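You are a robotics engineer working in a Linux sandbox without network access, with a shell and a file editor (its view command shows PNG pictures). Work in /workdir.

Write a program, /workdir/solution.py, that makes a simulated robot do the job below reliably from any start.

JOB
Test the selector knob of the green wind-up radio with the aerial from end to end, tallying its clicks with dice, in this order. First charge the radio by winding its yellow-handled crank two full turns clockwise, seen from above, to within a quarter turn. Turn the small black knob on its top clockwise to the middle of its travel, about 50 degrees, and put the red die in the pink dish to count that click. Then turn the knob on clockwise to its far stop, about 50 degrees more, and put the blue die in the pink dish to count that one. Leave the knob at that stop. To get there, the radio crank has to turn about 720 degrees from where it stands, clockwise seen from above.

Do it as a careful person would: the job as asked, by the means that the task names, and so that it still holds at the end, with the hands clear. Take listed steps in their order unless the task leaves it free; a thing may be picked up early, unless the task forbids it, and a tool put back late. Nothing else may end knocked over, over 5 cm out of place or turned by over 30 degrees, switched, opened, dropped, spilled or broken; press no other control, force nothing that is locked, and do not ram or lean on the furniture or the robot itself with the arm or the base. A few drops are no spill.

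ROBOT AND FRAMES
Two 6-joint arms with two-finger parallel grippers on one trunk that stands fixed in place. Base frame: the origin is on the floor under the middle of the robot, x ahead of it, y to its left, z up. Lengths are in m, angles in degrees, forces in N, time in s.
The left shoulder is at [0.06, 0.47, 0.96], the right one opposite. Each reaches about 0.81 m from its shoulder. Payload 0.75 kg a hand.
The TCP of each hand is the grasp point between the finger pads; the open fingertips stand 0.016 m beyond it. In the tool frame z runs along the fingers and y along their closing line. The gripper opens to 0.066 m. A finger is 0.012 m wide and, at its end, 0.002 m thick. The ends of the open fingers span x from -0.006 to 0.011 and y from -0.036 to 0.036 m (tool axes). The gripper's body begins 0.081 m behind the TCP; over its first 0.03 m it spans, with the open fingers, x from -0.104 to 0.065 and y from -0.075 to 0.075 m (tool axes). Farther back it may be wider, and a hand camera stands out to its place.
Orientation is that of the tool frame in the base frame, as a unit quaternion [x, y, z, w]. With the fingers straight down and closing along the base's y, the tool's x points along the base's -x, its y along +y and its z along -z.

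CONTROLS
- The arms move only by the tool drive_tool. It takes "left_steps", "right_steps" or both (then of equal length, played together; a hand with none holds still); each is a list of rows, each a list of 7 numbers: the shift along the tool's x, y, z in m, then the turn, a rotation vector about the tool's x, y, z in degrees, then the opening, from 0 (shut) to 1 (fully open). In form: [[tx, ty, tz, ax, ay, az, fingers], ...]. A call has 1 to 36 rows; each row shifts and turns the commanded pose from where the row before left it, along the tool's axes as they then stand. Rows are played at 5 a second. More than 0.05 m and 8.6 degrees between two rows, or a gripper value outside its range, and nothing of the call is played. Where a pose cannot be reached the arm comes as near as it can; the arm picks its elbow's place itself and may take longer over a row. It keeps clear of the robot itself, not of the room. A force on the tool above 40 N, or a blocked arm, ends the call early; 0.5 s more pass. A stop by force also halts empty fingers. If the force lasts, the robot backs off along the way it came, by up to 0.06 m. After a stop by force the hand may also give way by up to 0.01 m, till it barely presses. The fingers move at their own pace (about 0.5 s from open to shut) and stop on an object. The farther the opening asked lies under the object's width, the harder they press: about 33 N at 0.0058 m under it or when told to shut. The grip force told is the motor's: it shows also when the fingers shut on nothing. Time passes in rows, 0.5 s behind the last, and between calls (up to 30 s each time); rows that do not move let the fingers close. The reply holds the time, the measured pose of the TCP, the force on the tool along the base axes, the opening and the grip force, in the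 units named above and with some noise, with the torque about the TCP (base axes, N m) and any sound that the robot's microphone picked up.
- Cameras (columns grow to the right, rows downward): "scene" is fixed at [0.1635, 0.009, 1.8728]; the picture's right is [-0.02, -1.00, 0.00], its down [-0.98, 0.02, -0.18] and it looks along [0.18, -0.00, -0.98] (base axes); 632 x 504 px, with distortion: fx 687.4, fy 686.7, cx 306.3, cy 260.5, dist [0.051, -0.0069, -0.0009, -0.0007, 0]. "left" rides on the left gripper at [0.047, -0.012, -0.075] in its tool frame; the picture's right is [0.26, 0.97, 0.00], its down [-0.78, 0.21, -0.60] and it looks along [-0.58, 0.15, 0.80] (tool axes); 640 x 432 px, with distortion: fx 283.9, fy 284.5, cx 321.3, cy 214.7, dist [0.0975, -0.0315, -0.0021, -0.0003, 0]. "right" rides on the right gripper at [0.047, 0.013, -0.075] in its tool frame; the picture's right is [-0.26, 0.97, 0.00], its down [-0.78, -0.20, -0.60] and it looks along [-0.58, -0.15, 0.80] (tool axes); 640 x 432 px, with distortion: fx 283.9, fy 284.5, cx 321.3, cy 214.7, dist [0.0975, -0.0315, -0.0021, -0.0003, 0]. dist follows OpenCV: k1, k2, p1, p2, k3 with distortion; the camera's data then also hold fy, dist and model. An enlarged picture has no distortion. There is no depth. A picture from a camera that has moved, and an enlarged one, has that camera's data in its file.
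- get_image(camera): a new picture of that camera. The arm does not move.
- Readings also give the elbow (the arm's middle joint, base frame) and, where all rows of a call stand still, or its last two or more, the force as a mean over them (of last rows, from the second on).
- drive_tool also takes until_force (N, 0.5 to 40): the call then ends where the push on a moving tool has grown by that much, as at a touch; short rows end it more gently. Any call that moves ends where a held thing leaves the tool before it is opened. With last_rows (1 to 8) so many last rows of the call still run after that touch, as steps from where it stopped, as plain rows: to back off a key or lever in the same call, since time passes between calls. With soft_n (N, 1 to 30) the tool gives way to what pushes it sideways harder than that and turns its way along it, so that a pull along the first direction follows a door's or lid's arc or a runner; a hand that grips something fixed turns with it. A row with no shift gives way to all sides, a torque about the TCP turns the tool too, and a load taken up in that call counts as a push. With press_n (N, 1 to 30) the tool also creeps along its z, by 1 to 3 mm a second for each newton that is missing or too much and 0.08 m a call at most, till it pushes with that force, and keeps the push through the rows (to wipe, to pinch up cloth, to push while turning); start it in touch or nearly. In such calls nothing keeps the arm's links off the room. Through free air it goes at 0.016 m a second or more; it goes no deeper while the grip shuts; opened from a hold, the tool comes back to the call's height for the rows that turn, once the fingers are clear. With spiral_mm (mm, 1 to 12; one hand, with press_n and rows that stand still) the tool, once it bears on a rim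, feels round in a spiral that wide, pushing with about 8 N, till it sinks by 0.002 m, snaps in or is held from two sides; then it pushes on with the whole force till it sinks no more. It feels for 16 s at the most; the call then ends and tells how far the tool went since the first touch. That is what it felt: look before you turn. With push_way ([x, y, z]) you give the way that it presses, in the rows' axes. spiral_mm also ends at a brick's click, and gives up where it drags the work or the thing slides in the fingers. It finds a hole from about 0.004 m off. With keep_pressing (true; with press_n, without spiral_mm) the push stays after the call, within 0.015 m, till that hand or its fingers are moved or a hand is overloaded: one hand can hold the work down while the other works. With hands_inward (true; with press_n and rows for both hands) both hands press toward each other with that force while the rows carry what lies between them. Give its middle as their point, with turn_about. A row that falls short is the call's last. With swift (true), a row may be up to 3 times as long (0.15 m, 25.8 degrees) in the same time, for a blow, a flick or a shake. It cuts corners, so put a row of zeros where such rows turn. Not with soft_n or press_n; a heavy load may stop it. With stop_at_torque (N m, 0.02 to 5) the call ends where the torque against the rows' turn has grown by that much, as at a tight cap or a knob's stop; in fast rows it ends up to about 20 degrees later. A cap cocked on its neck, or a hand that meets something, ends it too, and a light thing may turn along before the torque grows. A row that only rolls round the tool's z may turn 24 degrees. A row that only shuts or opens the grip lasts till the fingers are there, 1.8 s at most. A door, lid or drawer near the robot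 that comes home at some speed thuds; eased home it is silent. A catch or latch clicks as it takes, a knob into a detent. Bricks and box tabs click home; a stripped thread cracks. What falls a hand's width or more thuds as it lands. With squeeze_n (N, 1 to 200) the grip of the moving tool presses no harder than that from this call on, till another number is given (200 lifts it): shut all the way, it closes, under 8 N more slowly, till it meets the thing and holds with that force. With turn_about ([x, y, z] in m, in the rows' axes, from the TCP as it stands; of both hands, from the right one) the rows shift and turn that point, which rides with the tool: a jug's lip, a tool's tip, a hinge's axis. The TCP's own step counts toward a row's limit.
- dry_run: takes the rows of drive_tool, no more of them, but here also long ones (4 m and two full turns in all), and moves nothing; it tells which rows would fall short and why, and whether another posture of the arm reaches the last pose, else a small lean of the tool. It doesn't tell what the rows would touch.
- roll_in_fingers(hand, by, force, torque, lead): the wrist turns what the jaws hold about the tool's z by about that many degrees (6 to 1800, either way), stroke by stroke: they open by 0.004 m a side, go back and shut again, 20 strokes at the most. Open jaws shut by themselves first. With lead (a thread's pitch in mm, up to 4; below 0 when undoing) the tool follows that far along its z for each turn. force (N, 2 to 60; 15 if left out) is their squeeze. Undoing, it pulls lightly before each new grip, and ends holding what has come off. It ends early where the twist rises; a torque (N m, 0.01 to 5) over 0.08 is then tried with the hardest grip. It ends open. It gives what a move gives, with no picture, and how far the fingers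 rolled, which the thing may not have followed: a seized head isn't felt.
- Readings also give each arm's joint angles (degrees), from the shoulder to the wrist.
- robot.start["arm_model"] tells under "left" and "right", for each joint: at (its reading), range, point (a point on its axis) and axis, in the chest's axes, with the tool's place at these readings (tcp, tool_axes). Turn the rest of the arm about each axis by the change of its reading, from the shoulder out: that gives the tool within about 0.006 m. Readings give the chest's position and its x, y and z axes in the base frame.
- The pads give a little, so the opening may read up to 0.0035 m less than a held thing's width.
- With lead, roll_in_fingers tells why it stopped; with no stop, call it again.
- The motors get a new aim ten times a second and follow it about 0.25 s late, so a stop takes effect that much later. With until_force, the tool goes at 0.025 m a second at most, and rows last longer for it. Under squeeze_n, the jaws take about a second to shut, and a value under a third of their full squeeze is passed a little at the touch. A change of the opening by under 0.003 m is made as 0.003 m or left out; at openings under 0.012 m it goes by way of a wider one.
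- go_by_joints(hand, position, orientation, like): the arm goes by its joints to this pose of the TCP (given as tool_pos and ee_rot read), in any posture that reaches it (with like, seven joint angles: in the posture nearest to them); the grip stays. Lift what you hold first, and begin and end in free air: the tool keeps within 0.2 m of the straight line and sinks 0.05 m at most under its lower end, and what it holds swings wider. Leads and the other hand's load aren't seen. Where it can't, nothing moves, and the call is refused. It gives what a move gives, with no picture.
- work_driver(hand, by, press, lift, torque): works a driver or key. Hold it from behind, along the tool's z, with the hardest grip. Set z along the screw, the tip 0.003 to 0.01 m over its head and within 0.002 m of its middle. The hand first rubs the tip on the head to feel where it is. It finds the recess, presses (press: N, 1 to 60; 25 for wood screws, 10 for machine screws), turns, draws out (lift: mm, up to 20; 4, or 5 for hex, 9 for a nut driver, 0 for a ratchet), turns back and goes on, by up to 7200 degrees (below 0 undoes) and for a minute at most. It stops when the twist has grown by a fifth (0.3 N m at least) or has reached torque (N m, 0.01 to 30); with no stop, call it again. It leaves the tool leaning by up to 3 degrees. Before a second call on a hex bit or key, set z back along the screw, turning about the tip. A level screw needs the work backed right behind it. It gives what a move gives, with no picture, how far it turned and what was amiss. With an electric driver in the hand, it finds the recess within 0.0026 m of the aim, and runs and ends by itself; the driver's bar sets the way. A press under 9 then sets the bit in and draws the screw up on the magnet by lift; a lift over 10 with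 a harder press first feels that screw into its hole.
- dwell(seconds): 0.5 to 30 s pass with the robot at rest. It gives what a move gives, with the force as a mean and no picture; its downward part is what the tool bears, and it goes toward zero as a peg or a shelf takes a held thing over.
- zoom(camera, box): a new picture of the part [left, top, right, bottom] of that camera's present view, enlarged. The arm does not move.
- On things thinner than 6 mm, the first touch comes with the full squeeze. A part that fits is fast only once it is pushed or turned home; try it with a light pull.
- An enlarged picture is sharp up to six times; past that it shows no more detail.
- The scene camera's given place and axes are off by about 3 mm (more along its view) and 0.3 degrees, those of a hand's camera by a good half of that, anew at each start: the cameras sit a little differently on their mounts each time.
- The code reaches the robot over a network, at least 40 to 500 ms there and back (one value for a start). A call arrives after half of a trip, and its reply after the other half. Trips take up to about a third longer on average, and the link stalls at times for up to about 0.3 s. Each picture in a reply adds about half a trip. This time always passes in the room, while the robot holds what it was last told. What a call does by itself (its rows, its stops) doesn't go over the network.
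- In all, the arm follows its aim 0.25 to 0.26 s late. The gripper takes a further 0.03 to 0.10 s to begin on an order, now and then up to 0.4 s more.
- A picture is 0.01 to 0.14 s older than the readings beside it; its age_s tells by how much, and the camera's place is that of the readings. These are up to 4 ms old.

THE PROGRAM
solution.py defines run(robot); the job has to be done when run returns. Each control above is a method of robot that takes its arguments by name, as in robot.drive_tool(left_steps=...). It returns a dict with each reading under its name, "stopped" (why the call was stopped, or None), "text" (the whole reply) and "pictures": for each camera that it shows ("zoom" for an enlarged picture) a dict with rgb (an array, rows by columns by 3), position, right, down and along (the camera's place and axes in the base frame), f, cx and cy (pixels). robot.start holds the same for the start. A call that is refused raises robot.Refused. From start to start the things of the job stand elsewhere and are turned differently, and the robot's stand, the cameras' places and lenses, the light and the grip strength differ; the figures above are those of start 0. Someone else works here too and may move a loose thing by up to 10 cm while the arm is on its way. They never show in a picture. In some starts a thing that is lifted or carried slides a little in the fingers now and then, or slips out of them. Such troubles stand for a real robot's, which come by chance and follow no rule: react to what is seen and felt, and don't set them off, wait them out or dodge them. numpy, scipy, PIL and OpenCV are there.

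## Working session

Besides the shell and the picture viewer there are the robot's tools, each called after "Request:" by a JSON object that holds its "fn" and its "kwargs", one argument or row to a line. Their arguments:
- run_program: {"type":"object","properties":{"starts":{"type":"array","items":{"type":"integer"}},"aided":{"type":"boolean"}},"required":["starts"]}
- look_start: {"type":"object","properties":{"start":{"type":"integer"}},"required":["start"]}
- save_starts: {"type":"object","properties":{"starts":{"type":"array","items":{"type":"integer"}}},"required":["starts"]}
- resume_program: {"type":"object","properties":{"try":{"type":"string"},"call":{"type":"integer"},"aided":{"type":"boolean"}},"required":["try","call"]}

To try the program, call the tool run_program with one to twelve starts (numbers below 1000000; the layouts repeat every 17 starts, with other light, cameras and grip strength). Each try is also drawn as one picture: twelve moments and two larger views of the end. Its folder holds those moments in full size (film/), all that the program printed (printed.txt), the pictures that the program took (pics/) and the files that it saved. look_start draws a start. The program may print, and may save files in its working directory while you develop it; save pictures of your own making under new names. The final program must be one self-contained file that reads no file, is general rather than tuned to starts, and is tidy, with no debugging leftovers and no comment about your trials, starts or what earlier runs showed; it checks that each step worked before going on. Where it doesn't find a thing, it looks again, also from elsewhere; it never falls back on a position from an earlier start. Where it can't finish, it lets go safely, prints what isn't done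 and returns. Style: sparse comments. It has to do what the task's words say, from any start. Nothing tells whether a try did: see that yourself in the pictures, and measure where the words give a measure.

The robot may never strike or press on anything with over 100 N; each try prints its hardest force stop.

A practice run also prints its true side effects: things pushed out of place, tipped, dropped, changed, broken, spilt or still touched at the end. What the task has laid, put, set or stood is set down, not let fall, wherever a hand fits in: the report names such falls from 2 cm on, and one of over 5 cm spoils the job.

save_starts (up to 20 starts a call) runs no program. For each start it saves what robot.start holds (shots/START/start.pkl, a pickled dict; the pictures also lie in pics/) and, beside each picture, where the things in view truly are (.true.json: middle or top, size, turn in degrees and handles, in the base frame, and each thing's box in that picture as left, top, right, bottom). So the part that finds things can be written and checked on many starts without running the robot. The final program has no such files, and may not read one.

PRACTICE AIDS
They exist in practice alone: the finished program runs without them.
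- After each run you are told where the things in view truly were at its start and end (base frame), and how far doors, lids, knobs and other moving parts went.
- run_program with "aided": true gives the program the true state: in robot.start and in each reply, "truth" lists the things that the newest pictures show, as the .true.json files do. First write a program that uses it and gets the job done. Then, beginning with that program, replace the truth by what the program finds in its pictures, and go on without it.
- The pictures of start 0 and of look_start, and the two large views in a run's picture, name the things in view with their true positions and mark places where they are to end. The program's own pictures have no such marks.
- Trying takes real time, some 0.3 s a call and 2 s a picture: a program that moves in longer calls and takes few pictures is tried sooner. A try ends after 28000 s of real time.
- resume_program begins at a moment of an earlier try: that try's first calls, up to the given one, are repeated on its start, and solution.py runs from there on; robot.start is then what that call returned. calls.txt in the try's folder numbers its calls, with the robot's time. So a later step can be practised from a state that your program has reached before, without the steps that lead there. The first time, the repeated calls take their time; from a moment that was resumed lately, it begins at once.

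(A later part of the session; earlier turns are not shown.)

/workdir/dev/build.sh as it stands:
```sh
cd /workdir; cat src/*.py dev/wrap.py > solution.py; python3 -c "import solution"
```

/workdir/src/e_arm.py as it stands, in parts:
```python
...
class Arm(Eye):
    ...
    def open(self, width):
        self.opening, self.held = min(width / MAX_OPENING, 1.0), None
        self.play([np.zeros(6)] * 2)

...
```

```bash
cd /workdir && cat src/g_job.py
```

```text
# ---------------------------------------------------------------- the job

WINDING, STROKE = 720.0, 60.0
HOLD_FORCE, CRANK_PUSH, CRANK_WEIGHT = 21.0, 4.0, 8.0
SEARCH_POINTS = [(0.45, 0.10), (0.30, 0.15), (0.57, 0.12), (0.33, -0.08), (0.50, -0.10), (0.38, 0.28), (0.36, -0.22)]


def apart(a, b):
    return np.linalg.norm((a - b)[:2])


def lies_in(dish, foot):
    return np.abs((foot - foot_of(dish)) @ yaw(dish["yaw"]))[:2].max() < DISH[0] / 2 - 0.003


class Job:
    def __init__(self, robot):
        self.robot = robot
        self.scene = Eye(robot, "scene")
        self.left, self.right = self.arms = [Arm(robot, side) for side in ("left", "right")]
        self.things, self.clutter = {}, np.zeros((0, 3))
        self.crank, self.wound = None, 0.0
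        # For each die in the dish, where it lies from the dish's middle.
        self.counted = {}

    @property
    def radio(self):
        return self.things["radio"]

    @property
    def dish(self):
        return self.things["dish"]

    # Finding

    def park(self, but=None):
        for arm in self.arms:
            if arm is not but:
                arm.park()

    def survey(self, *needed):
        self.park()
        view = self.scene.view()
        self.things = {name: find(self.scene) for name, find in FINDERS.items() if name not in self.counted}
        note("survey", self.things)
        for name in needed:
            self.things[name] = self.things[name] or self.search(name)
        self.clutter = find_clutter(view, [self.points(name) for name, thing in self.things.items() if thing])

    def search(self, name):
        self.scene.view()
        thing = FINDERS[name](self.scene)
        for x, y in SEARCH_POINTS:
            if thing:
                break
            arm, point = self.left if y > 0 else self.right, np.array([x, y, TABLE + 0.01])
            self.park(but=arm)
            arm.travel(looking_at(point, tool_axes(arm.azimuth_to(point), 18), 0.36))
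            arm.view()
            thing = FINDERS[name](arm)
            note("search", name, thing)
        self.park()
        if not thing:
            raise Failure(f"the {name} die is not in sight" if name in ("red", "blue") else f"the {name} is not in sight")
        return thing

    def points(self, name, touching=None):
        thing = self.things[name]
        return radio_points(thing, touching) if name == "radio" else (
            dish_points(thing) if name == "dish" else die_points(thing))

    def dice_in_dish(self):
        return [thing_at(foot_of(self.dish) + place, yaw=0.0) for place in self.counted.values()] if self.dish else []

    def obstacles(self, touching=None, also=()):
        points = [self.points(name, touching) for name, thing in self.things.items() if thing and name != touching]
        points += [die_points(die) for die in self.dice_in_dish()]
        return Obstacles(np.vstack([TRUNK_EDGE, *points, *also]), self.clutter)

    def accept_radio(self, arm, radio, offsets, seen):
        if not seen or np.abs(offsets / OFFSET_SPREAD).max() > 3.5:
            raise Failure("the radio is not seen where it was")
        self.things["radio"], arm.offsets, arm.calibrated = radio, offsets, True

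    def look_at_radio(self, arm, azimuth):
        """A view of the whole radio, which also calibrates the arm."""
        arm.travel(looking_at(on(self.radio, 0.06 * UP), tool_axes(azimuth, 33), 0.28))
        view = arm.view()
        spread = dict(x=0.003, y=0.003, z=0.002, yaw=1.5, crank=4, knob=4)
        fits = [arm.align(view, radio_parts, self.radio, spread, (0.02, 0.012, 0.007, 0.004, 0.002),
                          3 if arm.calibrated else 1, (waist, 0, 0, 0, wrist, 0))
                for waist, wrist in itertools.product(*(((0,), (0,)) if arm.calibrated else ((0, -2, 2), (0, -4, 4))))]
        radio, support, offsets = max(fits, key=lambda f: 2 * f[1]["body"] + f[1]["handle"] + f[1]["blade"])
        note("look", arm.side, support, offsets, radio)
        self.accept_radio(arm, radio, offsets, support["body"] > 0.5 and max(support["handle"], support["disc"]) > 0.5)

    def sight_radio(self, arm, part):
        """A near view, which sets the hand right against that part."""
        view, radio = arm.view(), self.radio
        spread = dict(x=0.003, y=0.003, z=0.001, yaw=2, **(dict(crank=10) if part == "handle" else dict(knob=2)))
        for _ in range(2):
            radio, support, offsets = arm.align(view, radio_parts, radio, spread, (0.012, 0.007, 0.004, 0.002), 4)
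            if support[part] > 0.55:
                break
            radio = dict(self.radio, crank=crank_angle(view, self.radio) or self.radio["crank"])
        note("sight", arm.side, support, offsets, radio)
        self.accept_radio(arm, radio, offsets, support[part] > 0.55)

    def approach(self, arm, goal, part, tolerance=0.0012):
        """Go in along the fingers to goal(), a pose on the radio, looking on the way."""
        arm.move(backed(goal(), 0.1), backed(goal(), 0.03))
        self.sight_radio(arm, part)
        arm.settle(backed(goal(), 0.02), 0.004, 2)
        arm.settle(goal(), tolerance, 2)

    # Winding

    def still_to_wind(self):
        if self.crank is not None:
            self.wound += wrap(self.crank - self.radio["crank"])
        self.crank = self.radio["crank"]
        return WINDING - self.wound

    def plan_hold(self):
        plans = []
        for cost, *hold in ranked(hold_plans(self.left, self.radio, self.obstacles("top")))[:24:2]:
            obstacles = self.obstacles("handle", [hand_points(pressing(self.radio, *hold), HOLD_OPENING)])
            strokes = [least_cost(stroke_plans(self.right, self.radio, a, STROKE, obstacles)) for a in (150, 90)]
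            plans.append((cost + max(strokes), *hold))
        return cheapest(plans, "hold the radio")

    def hold_radio(self):
        arm, (spot, azimuth, pitch) = self.left, self.plan_hold()
        note("hold", spot * 1000, azimuth, pitch)

        def above(height=0.01):
            return raised(pressing(self.radio, spot, azimuth, pitch), height)

        arm.open(HOLD_OPENING)
        self.look_at_radio(arm, self.radio["yaw"] + azimuth)
        self.approach(arm, above, "blade", 0.002)
        self.sight_radio(arm, "blade")
        arm.settle(above(0.002), 0.002, 3)
        for share in (0.35, 0.7, 1.0):
            arm.exert(-share * HOLD_FORCE * UP)
            note("press", (arm.pose[0] - above(0)[0]) * 1000, arm.force)
            if arm.off(above(0)) > 0.014:
                raise Failure("the fingers slid on the radio's top")
        if arm.force[2] < 0.7 * HOLD_FORCE:
            raise Failure("the radio is not held down")

    def stroke(self, sweep, azimuth, pitch):
        """Grip the handle hard and turn the hand with it, bearing down a little so that the radio stays."""
        arm, radio = self.right, self.radio
        arm.settle(at_handle(radio, radio["crank"], azimuth, pitch), 0.002, 3)
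        arm.grip(40, 0.011, 0.019, "the crank's handle")
        turns = np.append([0, 0], np.linspace(0, sweep, int(sweep / 6) + 2))
        poses = [at_handle(radio, radio["crank"] - a, azimuth - a, pitch) for a in turns]
        forces = [min(i / 3, 1) * (CRANK_PUSH * yaw(radio["yaw"] + radio["crank"] - a - 90)[:, 0] - CRANK_WEIGHT * UP)
                  for i, a in enumerate(turns, 1)]
        arm.follow(poses, forces)
        note("stroke", sweep, azimuth, pitch, (arm.pose[0] - poses[-1][0]) * 1000, arm.width * 1000, arm.force)
        arm.relax()
        handle = on(radio, crank_end(radio["crank"] - sweep)) + arm.pose[0] - poses[-1][0]
        self.things["radio"] = dict(radio, crank=heading(handle - on(radio, PIVOT)) - radio["yaw"])
        arm.open(CRANK_OPENING)

    def wind(self):
        self.survey("radio")
        if self.still_to_wind() < 20:
            return
        self.hold_radio()
        arm, held_at = self.right, self.radio

        def plan(coming_from):
            sweep = min(STROKE, self.still_to_wind() + 5)
            obstacles = self.obstacles("handle", [hand_points(self.left.pose, HOLD_OPENING)])
            plans = stroke_plans(arm, self.radio, self.radio["crank"], sweep, obstacles, coming_from)
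            return sweep, *cheapest(plans, "the crank")

        def start():
            return at_handle(self.radio, self.radio["crank"], azimuth, pitch)

        sweep, azimuth, pitch = plan(None)
        arm.open(CRANK_OPENING + 0.006)
        self.look_at_radio(arm, azimuth)
        self.approach(arm, start, "handle", 0.003)
        for _ in range(30):
            self.sight_radio(arm, "handle")
            if self.still_to_wind() < 10:
                break
            if apart(foot_of(self.radio), foot_of(held_at)) > 0.025 or abs(self.radio["yaw"] - held_at["yaw"]) > 14:
                raise Failure("the radio slid from under the hand that holds it")
            self.stroke(min(sweep, self.still_to_wind() + 5), azimuth, pitch)
            if self.still_to_wind() > 0:
                sweep, azimuth, pitch = plan(arm.pose)
                arm.move(start())
        else:
            raise Failure("the crank does not follow the hand")
        note("wound", self.wound)
        self.let_go()

    # The knob

    def read_knob(self, arm):
        self.look_at_radio(arm, arm.azimuth_to(foot_of(self.radio)))
        view = arm.closeup(on(self.radio, KNOB + 0.01 * UP), 0.03)
        radio, _ = fit(view, radio_parts, self.radio, dict(x=0.002, y=0.002, z=0.001), (0.003, 0.002))
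        radio, support = fit(view, radio_parts, dict(radio, knob=knob_angle(view, radio)),
                             dict(x=0.001, y=0.001, z=0.001, knob=8), (0.002, 0.0015, 0.001))
        note("knob", support, radio["knob"])
        if support["blade"] < 0.55:
            raise Failure("the knob cannot be made out")
        self.things["radio"] = radio
        return radio["knob"]

    def twist_knob(self, arm, end):
        _, pitch, lean = cheapest(knob_plans(arm, self.radio, end, self.obstacles("knob")), "the knob")

        def at(angle=None):
            return at_knob(self.radio, self.radio["knob"] if angle is None else angle, pitch, lean)

        self.approach(arm, at, "blade")
        self.sight_radio(arm, "blade")
        arm.settle(at())
        arm.grip(15, 0.005, 0.016, "the knob")
        note("twist", arm.side, pitch, lean, arm.width * 1000)
        angles = np.linspace(self.radio["knob"], end, int(abs(self.radio["knob"] - end) / 3) + 3)[1:]
        for part in np.array_split(angles, 2):
            arm.follow([at(a) for a in part], [-2 * UP] * len(part))
            note("   ", (arm.pose[0] - at(part[-1])[0]) * 1000, arm.width * 1000)
        arm.relax()
        arm.open(KNOB_OPENING)
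        self.things["radio"] = dict(self.radio, knob=max(end, KNOB_OFF - 2 * CLICK))
        arm.move(backed(arm.pose, 0.04), step=0.01)

    def turn_knob(self, clicks):
        """To the middle with one click; with two, until it has been pressed against its stop."""
        self.survey("radio")
        target, to_stop = KNOB_OFF - clicks * CLICK, clicks == 2
        obstacles = self.obstacles("knob")
        arm = cheapest((p for a in self.arms for p in knob_plans(a, self.radio, target - 5, obstacles)), "the knob")[0]
        arm.open(KNOB_OPENING)
        for twists in range(4):
            miss = self.read_knob(arm) - target
            if abs(miss) < 6 and (twists or not to_stop):
                return
            self.twist_knob(arm, target - (8 if to_stop else 2 * np.sign(miss)))
        raise Failure("the knob does not follow the hand")

    # The dice

    def plan_pick(self, colour):
        obstacles, plans = self.obstacles(colour), []
        for arm in self.arms:
            picks = ranked(pick_plans(arm, self.things[colour], obstacles))
            places = {pitch: least_cost(place_plans(arm, self.dish, pitch, obstacles, self.dice_in_dish()))
                      for pitch in {pick[3] for pick in picks}}
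            plans += [(pick[0] + places[pick[3]], *pick[1:]) for pick in picks]
        return cheapest(plans, f"take the {colour} die to the dish")

    def sight_die(self, arm, colour, within):
        expected = foot_of(self.things[colour])
        feet = sorted(die_patches(arm.view(), colour), key=lambda foot: apart(foot, expected))
        for foot in [foot for foot in feet if apart(foot, expected) < within][:1] + [expected]:
            die, support = fit_die(arm, foot, colour)
            note("die", (foot_of(die) - expected) * 1000, wrap(die["yaw"] - self.things[colour]["yaw"], 90), support)
            if support:
                self.things[colour] = die
                return
        raise Failure(f"the {colour} die is not seen where it was")

    def pick(self, arm, colour, azimuth, pitch, opening):
        def grasp():
            return at_die(self.things[colour], azimuth, pitch)

        arm.open(opening)
        arm.travel(backed(grasp(), 0.085))
        self.sight_die(arm, colour, 0.025)
        arm.move(backed(grasp(), 0.05), backed(grasp(), 0.025))
        self.sight_die(arm, colour, 0.015)
        arm.settle(backed(grasp(), 0.02), 0.003, 2)
        arm.settle(grasp(), 0.0015)
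        arm.grip(20, 0.013, 0.021, f"the {colour} die")
        note("grip", (arm.pose[0] - grasp()[0]) * 1000, arm.width * 1000)
        position, axes = arm.pose
        arm.held = (on(self.things[colour], 1.15 * DIE_SHAPE) - position) @ axes

    def carry(self, arm, *poses):
        arm.move(*poses, step=0.015)
        if arm.width < 0.012:
            raise Failure("the die slipped out")

    def sight_dish(self, arm):
        """Set the dish's place right from above it. Tells whether it was where expected."""
        dish, support = fit(arm.view(), dish_parts, self.dish, dict(x=0.006, y=0.006, z=0.003, yaw=4),
                            (0.014, 0.008, 0.004, 0.002))
        note("dish", (foot_of(dish) - foot_of(self.dish)) * 1000, dish["yaw"] - self.dish["yaw"], support)
        if support["dish"] < 0.5:
            self.scene.view()
            self.things["dish"] = find_dish(self.scene) or self.dish
            return False
        self.things["dish"] = dish
        return True

    def deliver(self, arm, colour, held_pitch):
        self.carry(arm, raised(arm.pose, CARRY))
        for _ in range(3):
            obstacles = self.obstacles(colour)
            spot, azimuth, pitch = cheapest(place_plans(arm, self.dish, held_pitch, obstacles, self.dice_in_dish()),
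                                            "the dish")
            over = raised(in_dish(self.dish, spot, azimuth, pitch), CARRY)
            self.carry(arm, *cheapest(carry_plans(arm, arm.pose, over, obstacles), "the dish"), over)
            if self.sight_dish(arm):
                break
        else:
            raise Failure("the dish is not seen where it was")
        down = in_dish(self.dish, spot, azimuth, pitch)
        note("place", spot * 1000, azimuth, pitch, arm.width * 1000)
        self.carry(arm, raised(down, CARRY - 0.005), raised(down, 0.01))
        arm.follow(line(arm.pose, raised(down, -0.002), 0.004), itertools.repeat(-1.5 * UP))
        note("down", (arm.pose[0] - down[0]) * 1000, arm.width * 1000)
        arm.relax()
        arm.open(RELEASE_OPENING)
        arm.move(raised(down, CARRY), backed(raised(down, CARRY), 0.07), step=0.012)

    def check_dish(self, arm):
        """Note which dice lie in the dish."""
        view, self.counted = arm.view(), {}
        for colour in ("red", "blue"):
            feet = [foot for foot in die_patches(view, colour) if lies_in(self.dish, foot)]
            if feet:
                self.counted[colour] = (feet[0] - foot_of(self.dish)) * [1, 1, 0] + DISH_FLOOR * UP
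        note("counted", {c: p * 1000 for c, p in self.counted.items()})

    def count(self, colour):
        if colour in self.counted:
            return
        self.survey("radio", "dish", colour)
        die = foot_of(self.things[colour])
        if lies_in(self.dish, die):
            self.counted[colour] = (die - foot_of(self.dish)) * [1, 1, 0] + DISH_FLOOR * UP
            return
        arm, azimuth, pitch, opening = self.plan_pick(colour)
        note("pick", arm.side, wrap(azimuth), pitch, opening)
        self.pick(arm, colour, azimuth, pitch, opening)
        taken_at = arm.pose
        try:
            self.deliver(arm, colour, pitch)
        except Failure:
            if arm.held is not None and arm.width > 0.012:
                arm.move(raised(arm.pose, max(taken_at[0][2] + CARRY - arm.pose[0][2], 0)),
                         raised(taken_at, CARRY), taken_at, step=0.015)
            raise
        self.check_dish(arm)
        if colour not in self.counted:
            raise Failure(f"the {colour} die is not seen in the dish")

    # Ending a step

    def let_go(self):
        for arm in reversed(self.arms):
            if arm.pose[0][2] < CRUISE - 0.1:
                arm.relax()
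                if arm.opening == 0:
                    arm.open(arm.width + 0.012)
                arm.move(raised(arm.pose, 0.03), step=0.012)
            arm.park()

    def attempt(self, step, *arguments, tries=5):
        """Each step looks at how things stand and does what is left, so it can be begun again."""
        for left in reversed(range(tries)):
            try:
                return step(*arguments)
            except (Failure, self.robot.Refused) as failure:
                note("FAILURE", str(failure))
                for arm in self.arms:
                    arm.aim_known = False
                for _ in range(3):
                    with suppress(Failure, self.robot.Refused):
                        self.let_go()
                        break
                if not left:
                    raise Failure(failure) from failure


def run(robot):
    job = Job(robot)
    steps = [("wind the crank two turns", job.wind),
             ("turn the knob to the middle", job.turn_knob, 1),
             ("put the red die in the dish", job.count, "red"),
             ("turn the knob to its far stop", job.turn_knob, 2),
             ("put the blue die in the dish", job.count, "blue"),
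             ("see that the red die is still in the dish", job.count, "red"),
             ("take the hands clear", job.park)]
    for number, (_, step, *arguments) in enumerate(steps):
        try:
            job.attempt(step, *arguments)
        except Failure as failure:
            print(f"Stopped, as {failure}. Not done: " + "; ".join(name for name, *_ in steps[number:]) + ".")
            return
    print("Done.")
```

```bash
cd /workdir && sh dev/build.sh && echo built
```

```text
built
```

Request:
{"fn": "run_program", "kwargs": {
  "starts": [0],
  "aided": true
}}

```text
start 0: the program ran to its end; ended at 615 s after 317 calls; force stops 1, the hardest at 40 N; side effects: none; picture: runs/012_start0/film.png
truly, at the start (base frame, m): radio crank middle [0.55, -0.155, 0.843], turned to 0.0 degrees (shut 0.0, open 360.0); wind-up radio mode dial middle [0.538, -0.048, 0.829], turned to 0.0 degrees (shut 0.0, open 100.0); number die middle [0.35, 0.189, 0.759], turned 106.0 degrees; sweet dish middle [0.535, 0.149, 0.765], turned 172.0 degrees; number die middle [0.341, 0.103, 0.759], turned -44.0 degrees; tag printer print button middle [0.574, 0.252, 0.788], slid to -0.0 (shut 0.0, open 0.003); plastic drawer tag middle [0.52, 0.29, 0.753], turned -90.0 degrees; tag printer u button middle [0.602, 0.238, 0.788], slid to -0.0 (shut 0.0, open 0.003); tag printer t button middle [0.602, 0.267, 0.788], slid to -0.0 (shut 0.0, open 0.003); tag printer s button middle [0.602, 0.296, 0.788], slid to -0.0 (shut 0.0, open 0.003); plastic drawer tag middle [0.52, 0.37, 0.753], turned -90.0 degrees; tag printer clear button middle [0.574, 0.368, 0.788], slid to -0.0 (shut 0.0, open 0.003); tag printer r button middle [0.602, 0.325, 0.788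], slid to -0.0 (shut 0.0, open 0.003); tag printer k button middle [0.628, 0.238, 0.788], slid to -0.0 (shut 0.0, open 0.003); tag printer g button middle [0.628, 0.267, 0.788], slid to -0.0 (shut 0.0, open 0.003); tag printer o button middle [0.602, 0.354, 0.788], slid to -0.0 (shut 0.0, open 0.003)
truly, at the end (base frame, m): radio crank middle [0.516, -0.173, 0.843], turned to 707.9 degrees (shut 0.0, open 360.0); wind-up radio mode dial middle [0.528, -0.066, 0.829], turned to 0.2 degrees (shut 0.0, open 100.0); number die middle [0.35, 0.189, 0.759], turned 106.0 degrees; sweet dish middle [0.535, 0.149, 0.765], turned 172.0 degrees; number die middle [0.341, 0.103, 0.759], turned -44.0 degrees; battery tester test button middle [0.577, 0.56, 0.778], slid to -0.0 (shut 0.0, open 0.003); block battery middle [0.535, 0.465, 0.758], turned -90.0 degrees; battery tester middle [0.615, 0.56, 0.767], turned -90.0 degrees
truly, parts that move: radio crank turns from 0 (shut) to 360 (open) degrees: 0 at the start, 0 to 707.9 on the way, 707.9 at the end; wind-up radio mode dial turns from 0 (shut) to 100 (open) degrees: 0 at the start, 0 to 0.2 on the way, 0.2 at the end; tag printer print button slides from 0 (shut) to 3 (open) mm: -0 at the start, -0 to -0 on the way, -0 at the end; tag printer u button slides from 0 (shut) to 3 (open) mm: -0 at the start, -0 to -0 on the way, -0 at the end; tag printer t button slides from 0 (shut) to 3 (open) mm: -0 at the start, -0 to -0 on the way, -0 at the end; tag printer s button slides from 0 (shut) to 3 (open) mm: -0 at the start, -0 to -0 on the way, -0 at the end; tag printer clear button slides from 0 (shut) to 3 (open) mm: -0 at the start, -0 to -0 on the way, -0 at the end; tag printer r button slides from 0 (shut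) to 3 (open) mm: -0 at the start, -0 to -0 on the way, -0 at the end
Stopped, as the right arm was stopped in row 4 (right hand): the held thing left the tool; the commanded pose is now the measured one. Not done: turn the knob to the middle; put the red die in the dish; turn the knob to its far stop; put the blue die in the dish; see that the red die is still in the dish; take the hands clear.
```

```bash
cd /workdir && cat runs/012_start0/notes.txt | cut -c1-230; ls runs/012_start0
```

```text
#1 TRUE [550.0 -130.0 -0.0 0.0 0.0]
#12 survey {ra:(549 -99 746 y-0.3 c-89.5 k47.9) di:(535 150 748 y-7.6) re:(349 190 750 y15.3) bl:(340 104 750 y44.0)}
#12 hold [-10.0 58.0 70.0] -71.5 57
#17 look left {bo:0.80 ha:0.60 di:1.00 bl:0.77 po:0.71} [-1.4 -0.8 2.0 4.6 -1.3 1.1] (551 -102 746 y-0.8 c-91.3 k48.6)
#19 sight left {bo:0.81 ha:0.82 di:0.62 bl:0.90 po:0.43} [-0.9 -0.6 1.7 6.0 -0.9 1.0] (550 -99 746 y0.7 c-91.3 k48.7)
#23 sight left {bo:0.89 ha:0.53 di:0.75 bl:1.00 po:0.36} [-0.9 -0.5 1.6 6.6 -1.0 0.6] (551 -100 747 y0.8 c-91.3 k49.0)
#25 press [-0.0 0.0 0.1] [-9.2 8.1 11.9]
#26 press [-0.0 0.1 0.2] [-8.2 7.0 20.0]
#27 press [-0.6 0.0 -0.0] [12.2 -8.3 22.3]
#31 look right {bo:0.82 ha:0.97 di:1.00 bl:0.25 po:0.00} [-1.1 -0.8 1.3 2.2 -1.7 -1.8] (551 -99 747 y0.7 c-89.0 k48.4)
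#33 sight right {bo:0.91 ha:0.95 di:0.00 bl:0.00 po:0.00} [-0.8 -0.6 1.3 2.5 -2.1 -1.8] (552 -100 747 y1.3 c-88.7 k48.4)
#36 sight right {bo:0.92 ha:0.95 di:0.00 bl:0.00 po:0.00} [-0.7 -0.5 1.4 2.4 -2.4 -1.9] (552 -100 747 y1.5 c-89.3 k48.4)
#38 TRUE [546.0 -132.0 -2.1 45.7 0.0]
#38 stroke 60.0 64.7 20 [1.3 -9.6 -3.9] 14.5 [-17.9 -24.9 11.5]
#42 sight right {bo:0.79 ha:0.95 di:0.00 bl:0.00 po:0.00} [-0.6 -0.5 1.3 2.4 -2.7 -2.2] (551 -101 747 y-0.3 c-136.5 k48.4)
#47 TRUE [546.0 -132.0 -2.1 92.9 0.0]
#47 stroke 60.0 64.6 20 [3.9 -9.7 -4.6] 14.5 [-19.9 -28.1 11.4]
#51 sight right {bo:0.86 ha:0.95 di:0.44 bl:0.89 po:0.50} [-0.7 -0.4 1.4 2.2 -2.5 -2.1] (551 -101 747 y-0.6 c178.9 k48.4)
#54 TRUE [546.0 -132.0 -2.1 140.8 0.0]
#54 stroke 60.0 84.7 28 [0.4 -5.4 -3.3] 14.5 [-21.6 -21.7 11.6]
#58 sight right {bo:0.67 ha:0.88 di:0.89 bl:0.67 po:0.86} [-0.5 -0.5 1.4 1.6 -2.2 -2.0] (551 -101 747 y0.4 c129.7 k48.4)
#61 TRUE [547.0 -132.0 -1.4 196.2 0.0]
#61 stroke 60.0 94.7 28 [-0.7 -2.2 -2.2] 14.5 [-20.2 -12.5 9.3]
#65 sight right {bo:0.43 ha:0.95 di:1.00 bl:0.08 po:0.00} [-0.4 -0.5 1.3 1.9 -2.3 -2.0] (552 -102 747 y0.2 c74.0 k48.4)
#67 TRUE [547.0 -132.0 -1.4 197.9 0.0]
#68 TRUE [547.0 -132.0 -1.4 233.1 0.0]
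#68 stroke 60.0 64.6 28 [-6.8 9.8 -3.4] 14.9 [-15.3 -3.6 6.4]
#72 sight right {bo:0.27 ha:0.97 di:1.00 bl:0.87 po:0.95} [-0.4 -0.5 1.3 2.2 -2.5 -1.9] (551 -101 747 y0.0 c35.9 k48.4)
#73 TRUE [547.0 -132.0 -1.4 235.3 0.0]
#74 TRUE [543.0 -136.0 -3.5 274.6 0.0]
#74 stroke 60.0 54.5 28 [-3.3 3.9 -2.0] 14.5 [-8.2 -4.4 7.7]
#78 sight right {bo:0.47 ha:0.80 di:1.00 bl:0.08 po:0.00} [-0.4 -0.4 1.3 2.5 -3.1 -2.1] (550 -102 747 y-1.8 c-8.8 k48.4)
#81 TRUE [540.0 -138.0 -4.9 330.2 0.0]
#81 stroke 60.0 64.6 28 [-2.4 -3.5 -2.0] 14.5 [-9.4 -10.9 10.5]
#85 sight right {bo:0.98 ha:0.95 di:0.00 bl:0.00 po:0.00} [-0.3 -0.2 1.1 2.1 -3.7 -2.3] (548 -103 747 y-3.2 c-61.7 k48.4)
#88 TRUE [535.0 -139.0 -7.6 367.7 0.0]
#88 stroke 60.0 64.7 20 [2.1 -7.0 -1.2] 14.5 [-7.3 -17.0 9.0]
#92 sight right {bo:0.91 ha:0.97 di:0.00 bl:0.00 po:0.00} [-0.2 -0.1 0.9 1.5 -3.7 -2.5] (546 -106 747 y-5.0 c-100.2 k48.4)
#96 TRUE [532.0 -139.0 -9.0 401.8 0.0]
#96 stroke 60.0 64.7 20 [2.4 -13.0 -1.1] 14.5 [-18.8 -29.2 13.0]
#100 sight right {bo:0.92 ha:0.93 di:1.00 bl:0.70 po:0.43} [-0.3 -0.1 0.7 1.2 -3.0 -2.1] (542 -108 747 y-6.3 c-134.4 k48.4)
#103 TRUE [531.0 -139.0 -9.7 460.9 0.0]
#103 stroke 60.0 74.7 20 [-0.3 -0.5 1.1] 14.5 [-17.6 -19.5 11.1]
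#107 sight right {bo:0.94 ha:0.95 di:0.90 bl:0.74 po:0.71} [-0.5 -0.1 0.8 1.9 -2.2 -1.8] (542 -106 747 y-7.7 c171.8 k48.4)
#111 TRUE [532.0 -139.0 -9.0 515.9 0.0]
#111 stroke 60.0 84.8 28 [2.1 -3.2 -2.5] 14.9 [-19.3 -17.3 10.5]
#115 sight right {bo:0.53 ha:0.85 di:0.89 bl:0.69 po:1.00} [-0.4 -0.1 0.7 1.7 -2.2 -1.7] (541 -107 747 y-7.2 c114.6 k48.4)
#119 TRUE [532.0 -139.0 -9.0 569.8 0.0]
#119 stroke 60.0 75.0 28 [-1.0 -0.1 -1.8] 14.5 [-22.1 -13.4 12.0]
#123 sight right {bo:0.37 ha:1.00 di:1.00 bl:0.08 po:0.00} [-0.3 -0.1 0.7 1.9 -2.1 -1.7] (541 -108 747 y-7.8 c59.7 k48.4)
#127 TRUE [529.0 -142.0 -10.4 613.3 0.0]
#127 stroke 60.0 64.9 28 [-4.3 3.6 -1.5] 14.5 [-16.8 -5.8 9.4]
#131 sight right {bo:0.53 ha:0.93 di:1.00 bl:0.25 po:0.00} [-0.3 -0.1 0.6 2.2 -2.7 -1.7] (540 -108 747 y-8.6 c14.0 k48.4)
#134 FAILURE the right arm was stopped in row 8 (right hand): the force on the tool passed its limit at 40 N (the readings are from after the stop); the commanded pose is now the measured one
#155 survey {ra:(533 -113 746 y-11.0 c15.3 k47.9) di:(535 150 748 y-7.4) re:(349 190 750 y15.3) bl:(340 104 750 y45.8)}
#155 hold [-10.0 44.0 70.0] -62.8 57
#160 look left {bo:0.78 ha:0.68 di:1.00 bl:0.68 po:0.93} [-1.8 -0.7 1.8 5.1 -1.2 0.5] (534 -116 746 y-11.9 c14.1 k48.3)
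#162 sight left {bo:0.84 ha:0.50 di:0.60 bl:0.95 po:0.50} [-1.1 -0.5 1.6 6.5 -0.5 0.5] (534 -114 746 y-10.4 c14.1 k48.1)
#165 sight left {bo:0.87 ha:0.50 di:0.60 bl:0.81 po:0.43} [-1.1 -0.4 1.6 6.7 -0.6 0.3] (535 -114 746 y-10.3 c14.1 k48.1)
#168 press [-0.1 -0.4 0.7] [9.9 -9.3 10.6]
#169 press [-2.2 -0.4 0.4] [2.4 -1.9 18.9]
#170 press [-3.5 0.3 0.2] [20.9 -16.2 22.9]
#174 look right {bo:0.66 ha:0.85 di:0.93 bl:0.77 po:0.57} [-0.6 -0.1 0.9 2.2 -2.1 -1.6] (536 -113 746 y-10.2 c15.0 k48.6)
#176 sight right {bo:0.73 ha:0.95 di:1.00 bl:0.17 po:0.00} [-0.5 -0.2 1.0 2.2 -2.4 -1.7] (537 -112 746 y-9.4 c13.8 k48.6)
#179 sight right {bo:0.60 ha:0.93 di:1.00 bl:0.00 po:0.00} [-0.5 -0.2 1.0 2.3 -2.6 -1.8] (538 -111 746 y-9.3 c13.0 k48.6)
#180 TRUE [529.0 -144.0 -10.4 614.4 0.0]
#181 TRUE [523.0 -146.0 -13.2 659.7 0.0]
#181 stroke 60.0 54.9 20 [-3.1 0.1 -1.5] 14.5 [2.0 -1.2 9.9]
#185 sight right {bo:0.94 ha:0.97 di:0.00 bl:0.00 po:0.00} [-0.3 -0.0 0.8 2.2 -3.4 -2.0] (536 -113 747 y-11.4 c-30.9 k48.6)
#188 TRUE [523.0 -147.0 -13.2 706.1 0.0]
#188 stroke 43.6 54.8 20 [-2.7 -1.0 -0.8] 14.9 [22.9 12.1 5.0]
#192 sight right {bo:0.72 ha:0.93 di:0.00 bl:0.00 po:0.00} [-0.3 0.0 0.8 2.0 -3.5 -2.0] (536 -114 747 y-11.0 c-78.4 k48.6)
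#197 TRUE [518.0 -148.0 -15.2 707.9 0.0]
#197 stroke 14.0 34.9 20 [-2.6 -3.4 -5.6] 14.5 [25.4 11.6 -2.3]
#200 sight right {bo:0.30 ha:0.97 di:0.80 bl:0.00 po:0.00} [-0.3 0.2 0.7 1.4 -4.1 -2.3] (534 -115 747 y-12.4 c-81.6 k48.6)
#200 wound 712.1
#218 survey {ra:(524 -118 746 y-16.0 c-77.6 k48.9) di:(535 150 748 y-8.4) re:(349 190 750 y15.6) bl:None}
#222 look right {bo:0.77 ha:1.00 di:1.00 bl:0.00 po:0.00} [-0.4 -0.2 1.1 2.4 -2.9 -1.4] (527 -116 746 y-15.0 c-76.7 k48.9)
#223 knob {bo:0.50 ha:0.00 di:1.00 bl:0.00 po:0.00} -54.0
#223 FAILURE the knob cannot be made out
#237 survey {ra:(524 -118 746 y-16.0 c-77.6 k49.2) di:(535 150 747 y-8.1) re:(349 190 750 y15.5) bl:(340 105 750 y46.3)}
#241 look right {bo:0.77 ha:0.97 di:1.00 bl:0.17 po:0.00} [-0.4 -0.4 1.2 2.4 -2.6 -1.2] (526 -117 746 y-15.2 c-76.4 k48.8)
#242 knob {bo:0.47 ha:0.00 di:0.95 bl:0.17 po:0.00} 47.1
#242 FAILURE the knob cannot be made out
#256 survey {ra:(525 -118 746 y-16.0 c-77.6 k48.6) di:(535 150 748 y-7.5) re:(349 190 750 y15.0) bl:(342 106 750 y44.7)}
#260 look right {bo:0.79 ha:0.95 di:0.96 bl:0.25 po:0.00} [-0.3 -0.6 1.3 2.5 -2.6 -1.0] (526 -118 746 y-15.3 c-76.1 k48.0)
#261 knob {bo:0.50 ha:0.00 di:0.96 bl:0.33 po:0.00} 47.5
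#261 FAILURE the knob cannot be made out
#275 survey {ra:(524 -118 746 y-16.0 c-77.6 k49.0) di:(534 150 748 y82.4) re:(349 190 750 y15.1) bl:None}
#279 look right {bo:0.82 ha:0.97 di:1.00 bl:0.25 po:0.00} [-0.3 -0.7 1.4 2.4 -2.5 -0.8] (525 -118 746 y-15.3 c-76.0 k48.4)
#280 knob {bo:0.47 ha:0.00 di:0.86 bl:0.08 po:0.00} 48.6
#280 FAILURE the knob cannot be made out
#294 survey {ra:(524 -118 746 y-16.0 c-77.6 k49.0) di:None re:(349 190 750 y15.7) bl:(340 104 750 y44.0)}
#298 look right {bo:0.86 ha:1.00 di:0.71 bl:0.67 po:0.00} [-0.3 -0.7 1.4 2.3 -2.5 -0.7] (525 -118 746 y-15.3 c-76.1 k49.3)
#299 knob {bo:0.47 ha:0.00 di:1.00 bl:0.67 po:0.00} 47.0
#301 sight right {bo:0.47 ha:0.00 di:0.92 bl:0.94 po:0.86} [-0.1 -0.7 1.6 2.3 -2.5 -0.8] (527 -117 747 y-15.1 c-76.1 k47.9)
#305 sight right {bo:0.07 ha:0.00 di:0.96 bl:1.00 po:0.71} [-0.1 -0.6 1.6 2.4 -2.5 -0.7] (527 -117 747 y-14.7 c-76.1 k48.4)
#310 FAILURE the right arm was stopped in row 4 (right hand): the held thing left the tool; the commanded pose is now the measured one
calls.txt
film
film.png
log.pkl
notes.txt
pics
printed.txt
solution.py
```

View /workdir/runs/012_start0/film.png

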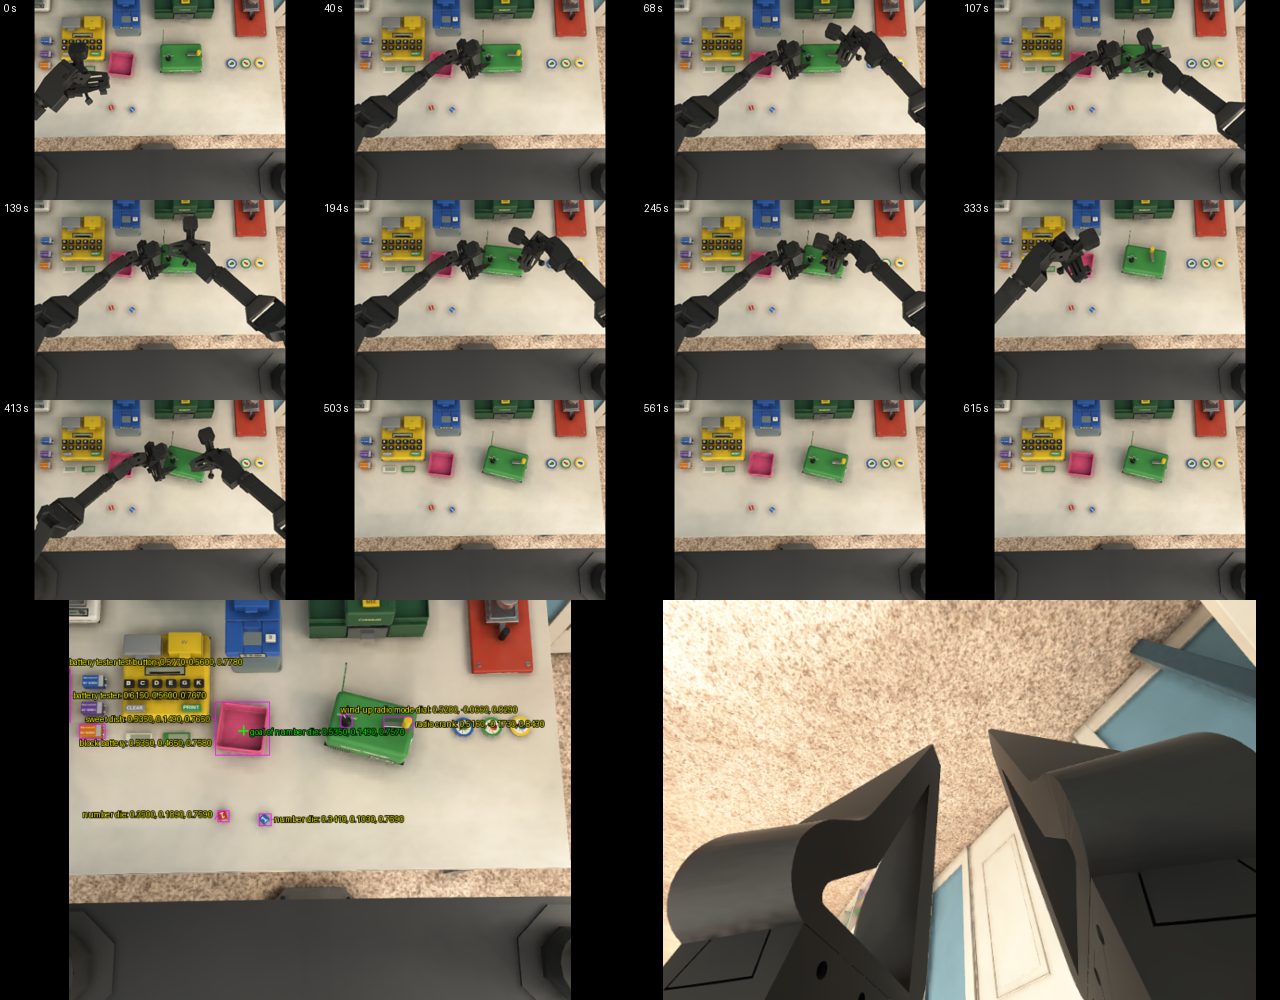

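```bash
cd /workdir && cat dev/load.py dev/sheet.py dev/lib.py; ls runs/012_start0/pics | grep -v json | tr '\n' ' '; sed -n 295,318p runs/012_start0/calls.txt | cut -c1-200
```

```text
import pickle,sys,json,glob,time
exec(''.join(open(f).read() for f in sorted(glob.glob('src/*.py'))))
np.set_printoptions(precision=4, suppress=True, linewidth=160)
def draw(view,parts,w=470):
    im=view.rgb.clip(0,255).astype(np.uint8)[:,:,::-1].copy()
    for n,p in parts.items():
        px=view.project(p[0]); o=outline(px)[0]
        cv2.polylines(im,[np.int32(px[o].clip(-9999,9999)*16)],True,(255,255,0),1,cv2.LINE_AA,4)
    return cv2.resize(im,(w,int(w*.75)),interpolation=cv2.INTER_AREA)
def sheet(ims,cols=4):
    ims=list(ims)
    while len(ims)%cols: ims.append(ims[0]*0)
    cv2.imwrite('dev/s.png',np.vstack([np.hstack(ims[i:i+cols]) for i in range(0,len(ims),cols)]))
class Fake:
    def __init__(s,p): s.p=p; s.n=0
    def get_image(s,camera): return {'pictures':{camera:s.p}}
    def zoom(s,camera,box):
        s.n+=1; v=View(s.p); k=v.size[0]/(box[2]-box[0]); K=np.vstack([np.c_[np.diag(v.focal),v.centre],[0,0,1]])
        N=np.array([[v.focal[0]*k,0,(v.centre[0]-box[0])*k],[0,v.focal[0]*k,(v.centre[1]-box[1])*k],[0,0,1]])
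        m=cv2.initUndistortRectifyMap(K,s.p['dist'],None,N,tuple(v.size),cv2.CV_32FC1)
        q={a:s.p[a] for a in('position','right','down','along')}; q.update(f=N[0,0],cx=N[0,2],cy=N[1,2],rgb=cv2.remap(s.p['rgb'],*m,cv2.INTER_CUBIC))
        return {'pictures':{'zoom':q}}
import sys,cv2,numpy as np
out=sys.argv[1]; cols=int(sys.argv[2]); w=int(sys.argv[3]); fs=sys.argv[4:]
ims=[]
h=int(w*0.8)
for f in fs:
    im=cv2.imread(f); s=min(w/im.shape[1],h/im.shape[0]); im=cv2.resize(im,None,fx=s,fy=s,interpolation=cv2.INTER_AREA)
    c=np.zeros((h,w,3),np.uint8); c[:min(h,im.shape[0]),:min(w,im.shape[1])]=im[:h,:w]
    p=f.split('/'); cv2.putText(c,(p[1][:16]+' ' if len(p)>2 else '')+p[-1][:-4],(4,h-6),0,.45,(0,255,255),1); ims.append(c)
while len(ims)%cols: ims.append(ims[0]*0)
cv2.imwrite(out,np.vstack([np.hstack(ims[i:i+cols]) for i in range(0,len(ims),cols)]))
import numpy as np, cv2, json, pickle
from scipy.spatial.transform import Rotation as Rot
np.set_printoptions(precision=4, suppress=True, linewidth=160)

def project(p, X):
    X = np.atleast_2d(X) - p['position']
    z = X @ p['along']; x = X @ p['right'] / z; y = X @ p['down'] / z
    k1, k2, p1, p2, k3 = p.get('dist', np.zeros(5))
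    r2 = x*x + y*y; g = 1 + k1*r2 + k2*r2**2 + k3*r2**3
    xd = x*g + 2*p1*x*y + p2*(r2 + 2*x*x); yd = y*g + p1*(r2 + 2*y*y) + 2*p2*x*y
    return np.c_[p['f']*xd + p['cx'], p.get('fy', p['f'])*yd + p['cy']]

def tool_R(az, tilt, roll=0):
    R0 = np.diag([-1., 1, -1])
    return (Rot.from_euler('z', az, degrees=True) * Rot.from_euler('y', -tilt, degrees=True)).as_matrix() @ R0 @ Rot.from_euler('z', roll, degrees=True).as_matrix()

def pose(r, h):
    return np.array(r[h+'_tool_pos']), Rot.from_quat(r[h+'_ee_rot']).as_matrix()

def rows_to(p0, R0, p1, R1, g, step=0.03, turn=7):
    rv = Rot.from_matrix(R0.T @ R1).as_rotvec(degrees=True)
    n = int(max(1, np.ceil(np.linalg.norm(p1-p0)/step), np.ceil(np.linalg.norm(rv)/turn)))
    rows = []; R = R0
    for i in range(n):
        rows.append([*(R.T @ (p1-p0)/n), *(rv/n), g]); R = R @ Rot.from_rotvec(rv/n, degrees=True).as_matrix()
    return [[float(v) for v in r] for r in rows]
000_left.png 000_right.png 000_scene.png 005_scene.png 006_zoom.png 007_zoom.png 008_zoom.png 009_zoom.png 010_zoom.png 011_zoom.png 012_zoom.png 013_zoom.png 020_left.png 023_left.png 028_left.png 038_right.png 041_right.png 044_right.png 053_right.png 065_right.png 074_right.png 083_right.png 091_right.png 099_right.png 108_right.png 116_right.png 126_right.png 134_right.png 144_right.png 153_right.png 162_right.png 179_scene.png 180_zoom.png 181_zoom.png 182_zoom.png 183_zoom.png 184_zoom.png 185_zoom.png 186_zoom.png 187_zoom.png 188_zoom.png 194_left.png 196_left.png 199_left.png 209_right.png 211_right.png 215_right.png 221_right.png 229_right.png 238_right.png 248_scene.png 249_zoom.png 250_zoom.png 251_zoom.png 252_zoom.png 253_zoom.png 254_zoom.png 255_zoom.png 256_zoom.png 257_zoom.png 261_right.png 262_zoom.png 268_scene.png 269_zoom.png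 270_zoom.png 271_zoom.png 272_zoom.png 273_zoom.png 274_zoom.png 275_zoom.png 276_zoom.png 277_zoom.png 281_right.png 282_zoom.png 288_scene.png 289_zoom.png 290_zoom.png 291_zoom.png 292_zoom.png 293_zoom.png 294_zoom.png 295_zoom.png 296_zoom.png 297_zoom.png 301_right.png 302_zoom.png 308_scene.png 309_zoom.png 310_zoom.png 311_zoom.png 312_zoom.png 313_zoom.png 314_zoom.png 315_zoom.png 316_zoom.png 317_zoom.png 321_right.png 322_zoom.png 328_scene.png 329_zoom.png 330_zoom.png 331_zoom.png 332_zoom.png 333_zoom.png 334_zoom.png 335_zoom.png 336_zoom.png 337_zoom.png 341_right.png 342_zoom.png 344_right.png 348_right.png 295 569.2 s drive_tool
296 577.1 s drive_tool
297 579.1 s drive_tool
298 579.5 s get_image
299 580.0 s zoom
300 583.2 s drive_tool
301 583.5 s get_image
302 585.3 s drive_tool
303 587.2 s drive_tool
304 588.6 s drive_tool
305 588.9 s get_image
306 590.6 s drive_tool
307 592.0 s drive_tool
308 593.5 s drive_tool
309 594.9 s drive_tool
310 597.7 s drive_tool
311 599.3 s drive_tool
312 601.2 s drive_tool
313 603.0 s drive_tool
314 611.1 s drive_tool
315 613.1 s drive_tool
316 614.2 s go_by_joints
317 615.3 s go_by_joints
```

```bash
cd /workdir && P=runs/012_start0/pics; python3 dev/sheet.py dev/s.png 3 520 $P/261_right.png $P/262_zoom.png $P/342_zoom.png $P/344_right.png $P/348_right.png $P/333_zoom.png; python3 - <<'E'
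import pickle,numpy as np
L=pickle.load(open('runs/012_start0/log.pkl','rb'))
for i in range(302,313):
    n,k,r=L[i]
    print(i,n,{a:(len(b) if isinstance(b,list) else b) for a,b in k.items()}, r.get('right_tool_pos'), r.get('right_gripper_width'), r.get('right_finger_force'), r.get('right_contact_force'), r.get('stopped'))
print(np.round(L[310][1]['right_steps'],4))
print(L[310][2]['text'][:900])
E
```

```text
302 drive_tool {'right_steps': 4} [0.5216, -0.079, 0.8569] 0.0254 0.0 [-17.3, -13.5, 1.6] None
303 drive_tool {'right_steps': 5} [0.5272, -0.0726, 0.8402] 0.0254 0.0 [-16.1, -13.9, 3.1] None
304 drive_tool {'right_steps': 3} [0.5292, -0.0677, 0.8418] 0.0254 0.0 [-5.3, -4.9, 3.6] None
305 get_image {'camera': 'right'} None None None None None
306 drive_tool {'right_steps': 3} [0.5261, -0.0727, 0.8354] 0.0254 0.1 [10.1, 9.3, -3.4] None
307 drive_tool {'right_steps': 3} [0.5271, -0.0711, 0.8389] 0.0254 0.2 [-7.9, -7.3, -5.1] None
308 drive_tool {'right_steps': 3} [0.5274, -0.0708, 0.8392] 0.0254 0.0 [13.8, 12.0, -3.1] None
309 drive_tool {'right_steps': 3} [0.5281, -0.0706, 0.8393] 0.0254 0.1 [18.0, 14.6, -2.8] None
310 drive_tool {'right_steps': 4, 'squeeze_n': 15} [0.5274, -0.0704, 0.8408] 0.0099 12.7 [-8.6, -8.7, -0.2] stopped in row 4 (right hand): the held thing left the tool; the commanded pose is now the measured one
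311 drive_tool {'right_steps': 4} [0.5274, -0.0704, 0.8408] 0.0099 12.7 [-9.7, -7.3, -0.4] None
312 drive_tool {'right_steps': 2} [0.5274, -0.0708, 0.8408] 0.0218 0.1 [2.3, 1.9, 1.1] None
[[0. 0. 0. 0. 0. 0. 0.]
 [0. 0. 0. 0. 0. 0. 0.]
 [0. 0. 0. 0. 0. 0. 0.]
 [0. 0. 0. 0. 0. 0. 0.]]
time_s: 597.7
left_tool_pos: [0.3209, 0.7034, 1.0696]
left_ee_rot: [-0.355, 0.935, -0.001, 0.0]
left_contact_force: [1.2, -0.7, 0.4]
left_mean force: [1.29, 0.33, 5.88]
left_ft_torque: [-0.07, 0.19, -0.02]
left_gripper_width: 0.0561
left_finger_force: 0.1
left_joint angles: [-41.9, -1.8, 0.0, 90.3, 0.1, 91.5, -0.4]
left_elbow: [0.0969, 0.504, 1.262]
right_tool_pos: [0.5274, -0.0704, 0.8408]
right_ee_rot: [-0.285, 0.925, 0.102, 0.228]
right_contact_force: [-8.6, -8.7, -0.2]
right_mean force: [12.14, 10.24, -1.74]
right_ft_torque: [0.19, -0.39, 0.01]
right_gripper_width: 0.0099
right_finger_force: 12.7
right_joint angles: [40.4, 42.4, 0.0, 72.4, 0.7, 36.4, 5.6]
right_elbow: [0.247, -0.311, 1.142]
right joints allow a turn about the tool's z of: [170.0, -180.0]
chest position: [-0.0, 0.0002, 0.96]
chest axes: [[1.0, 0.0, 0.0], [0.0, 1.0, -0.0001], [0.0, 0.0001, 1.0]]
stops so far: 1, the ha
```

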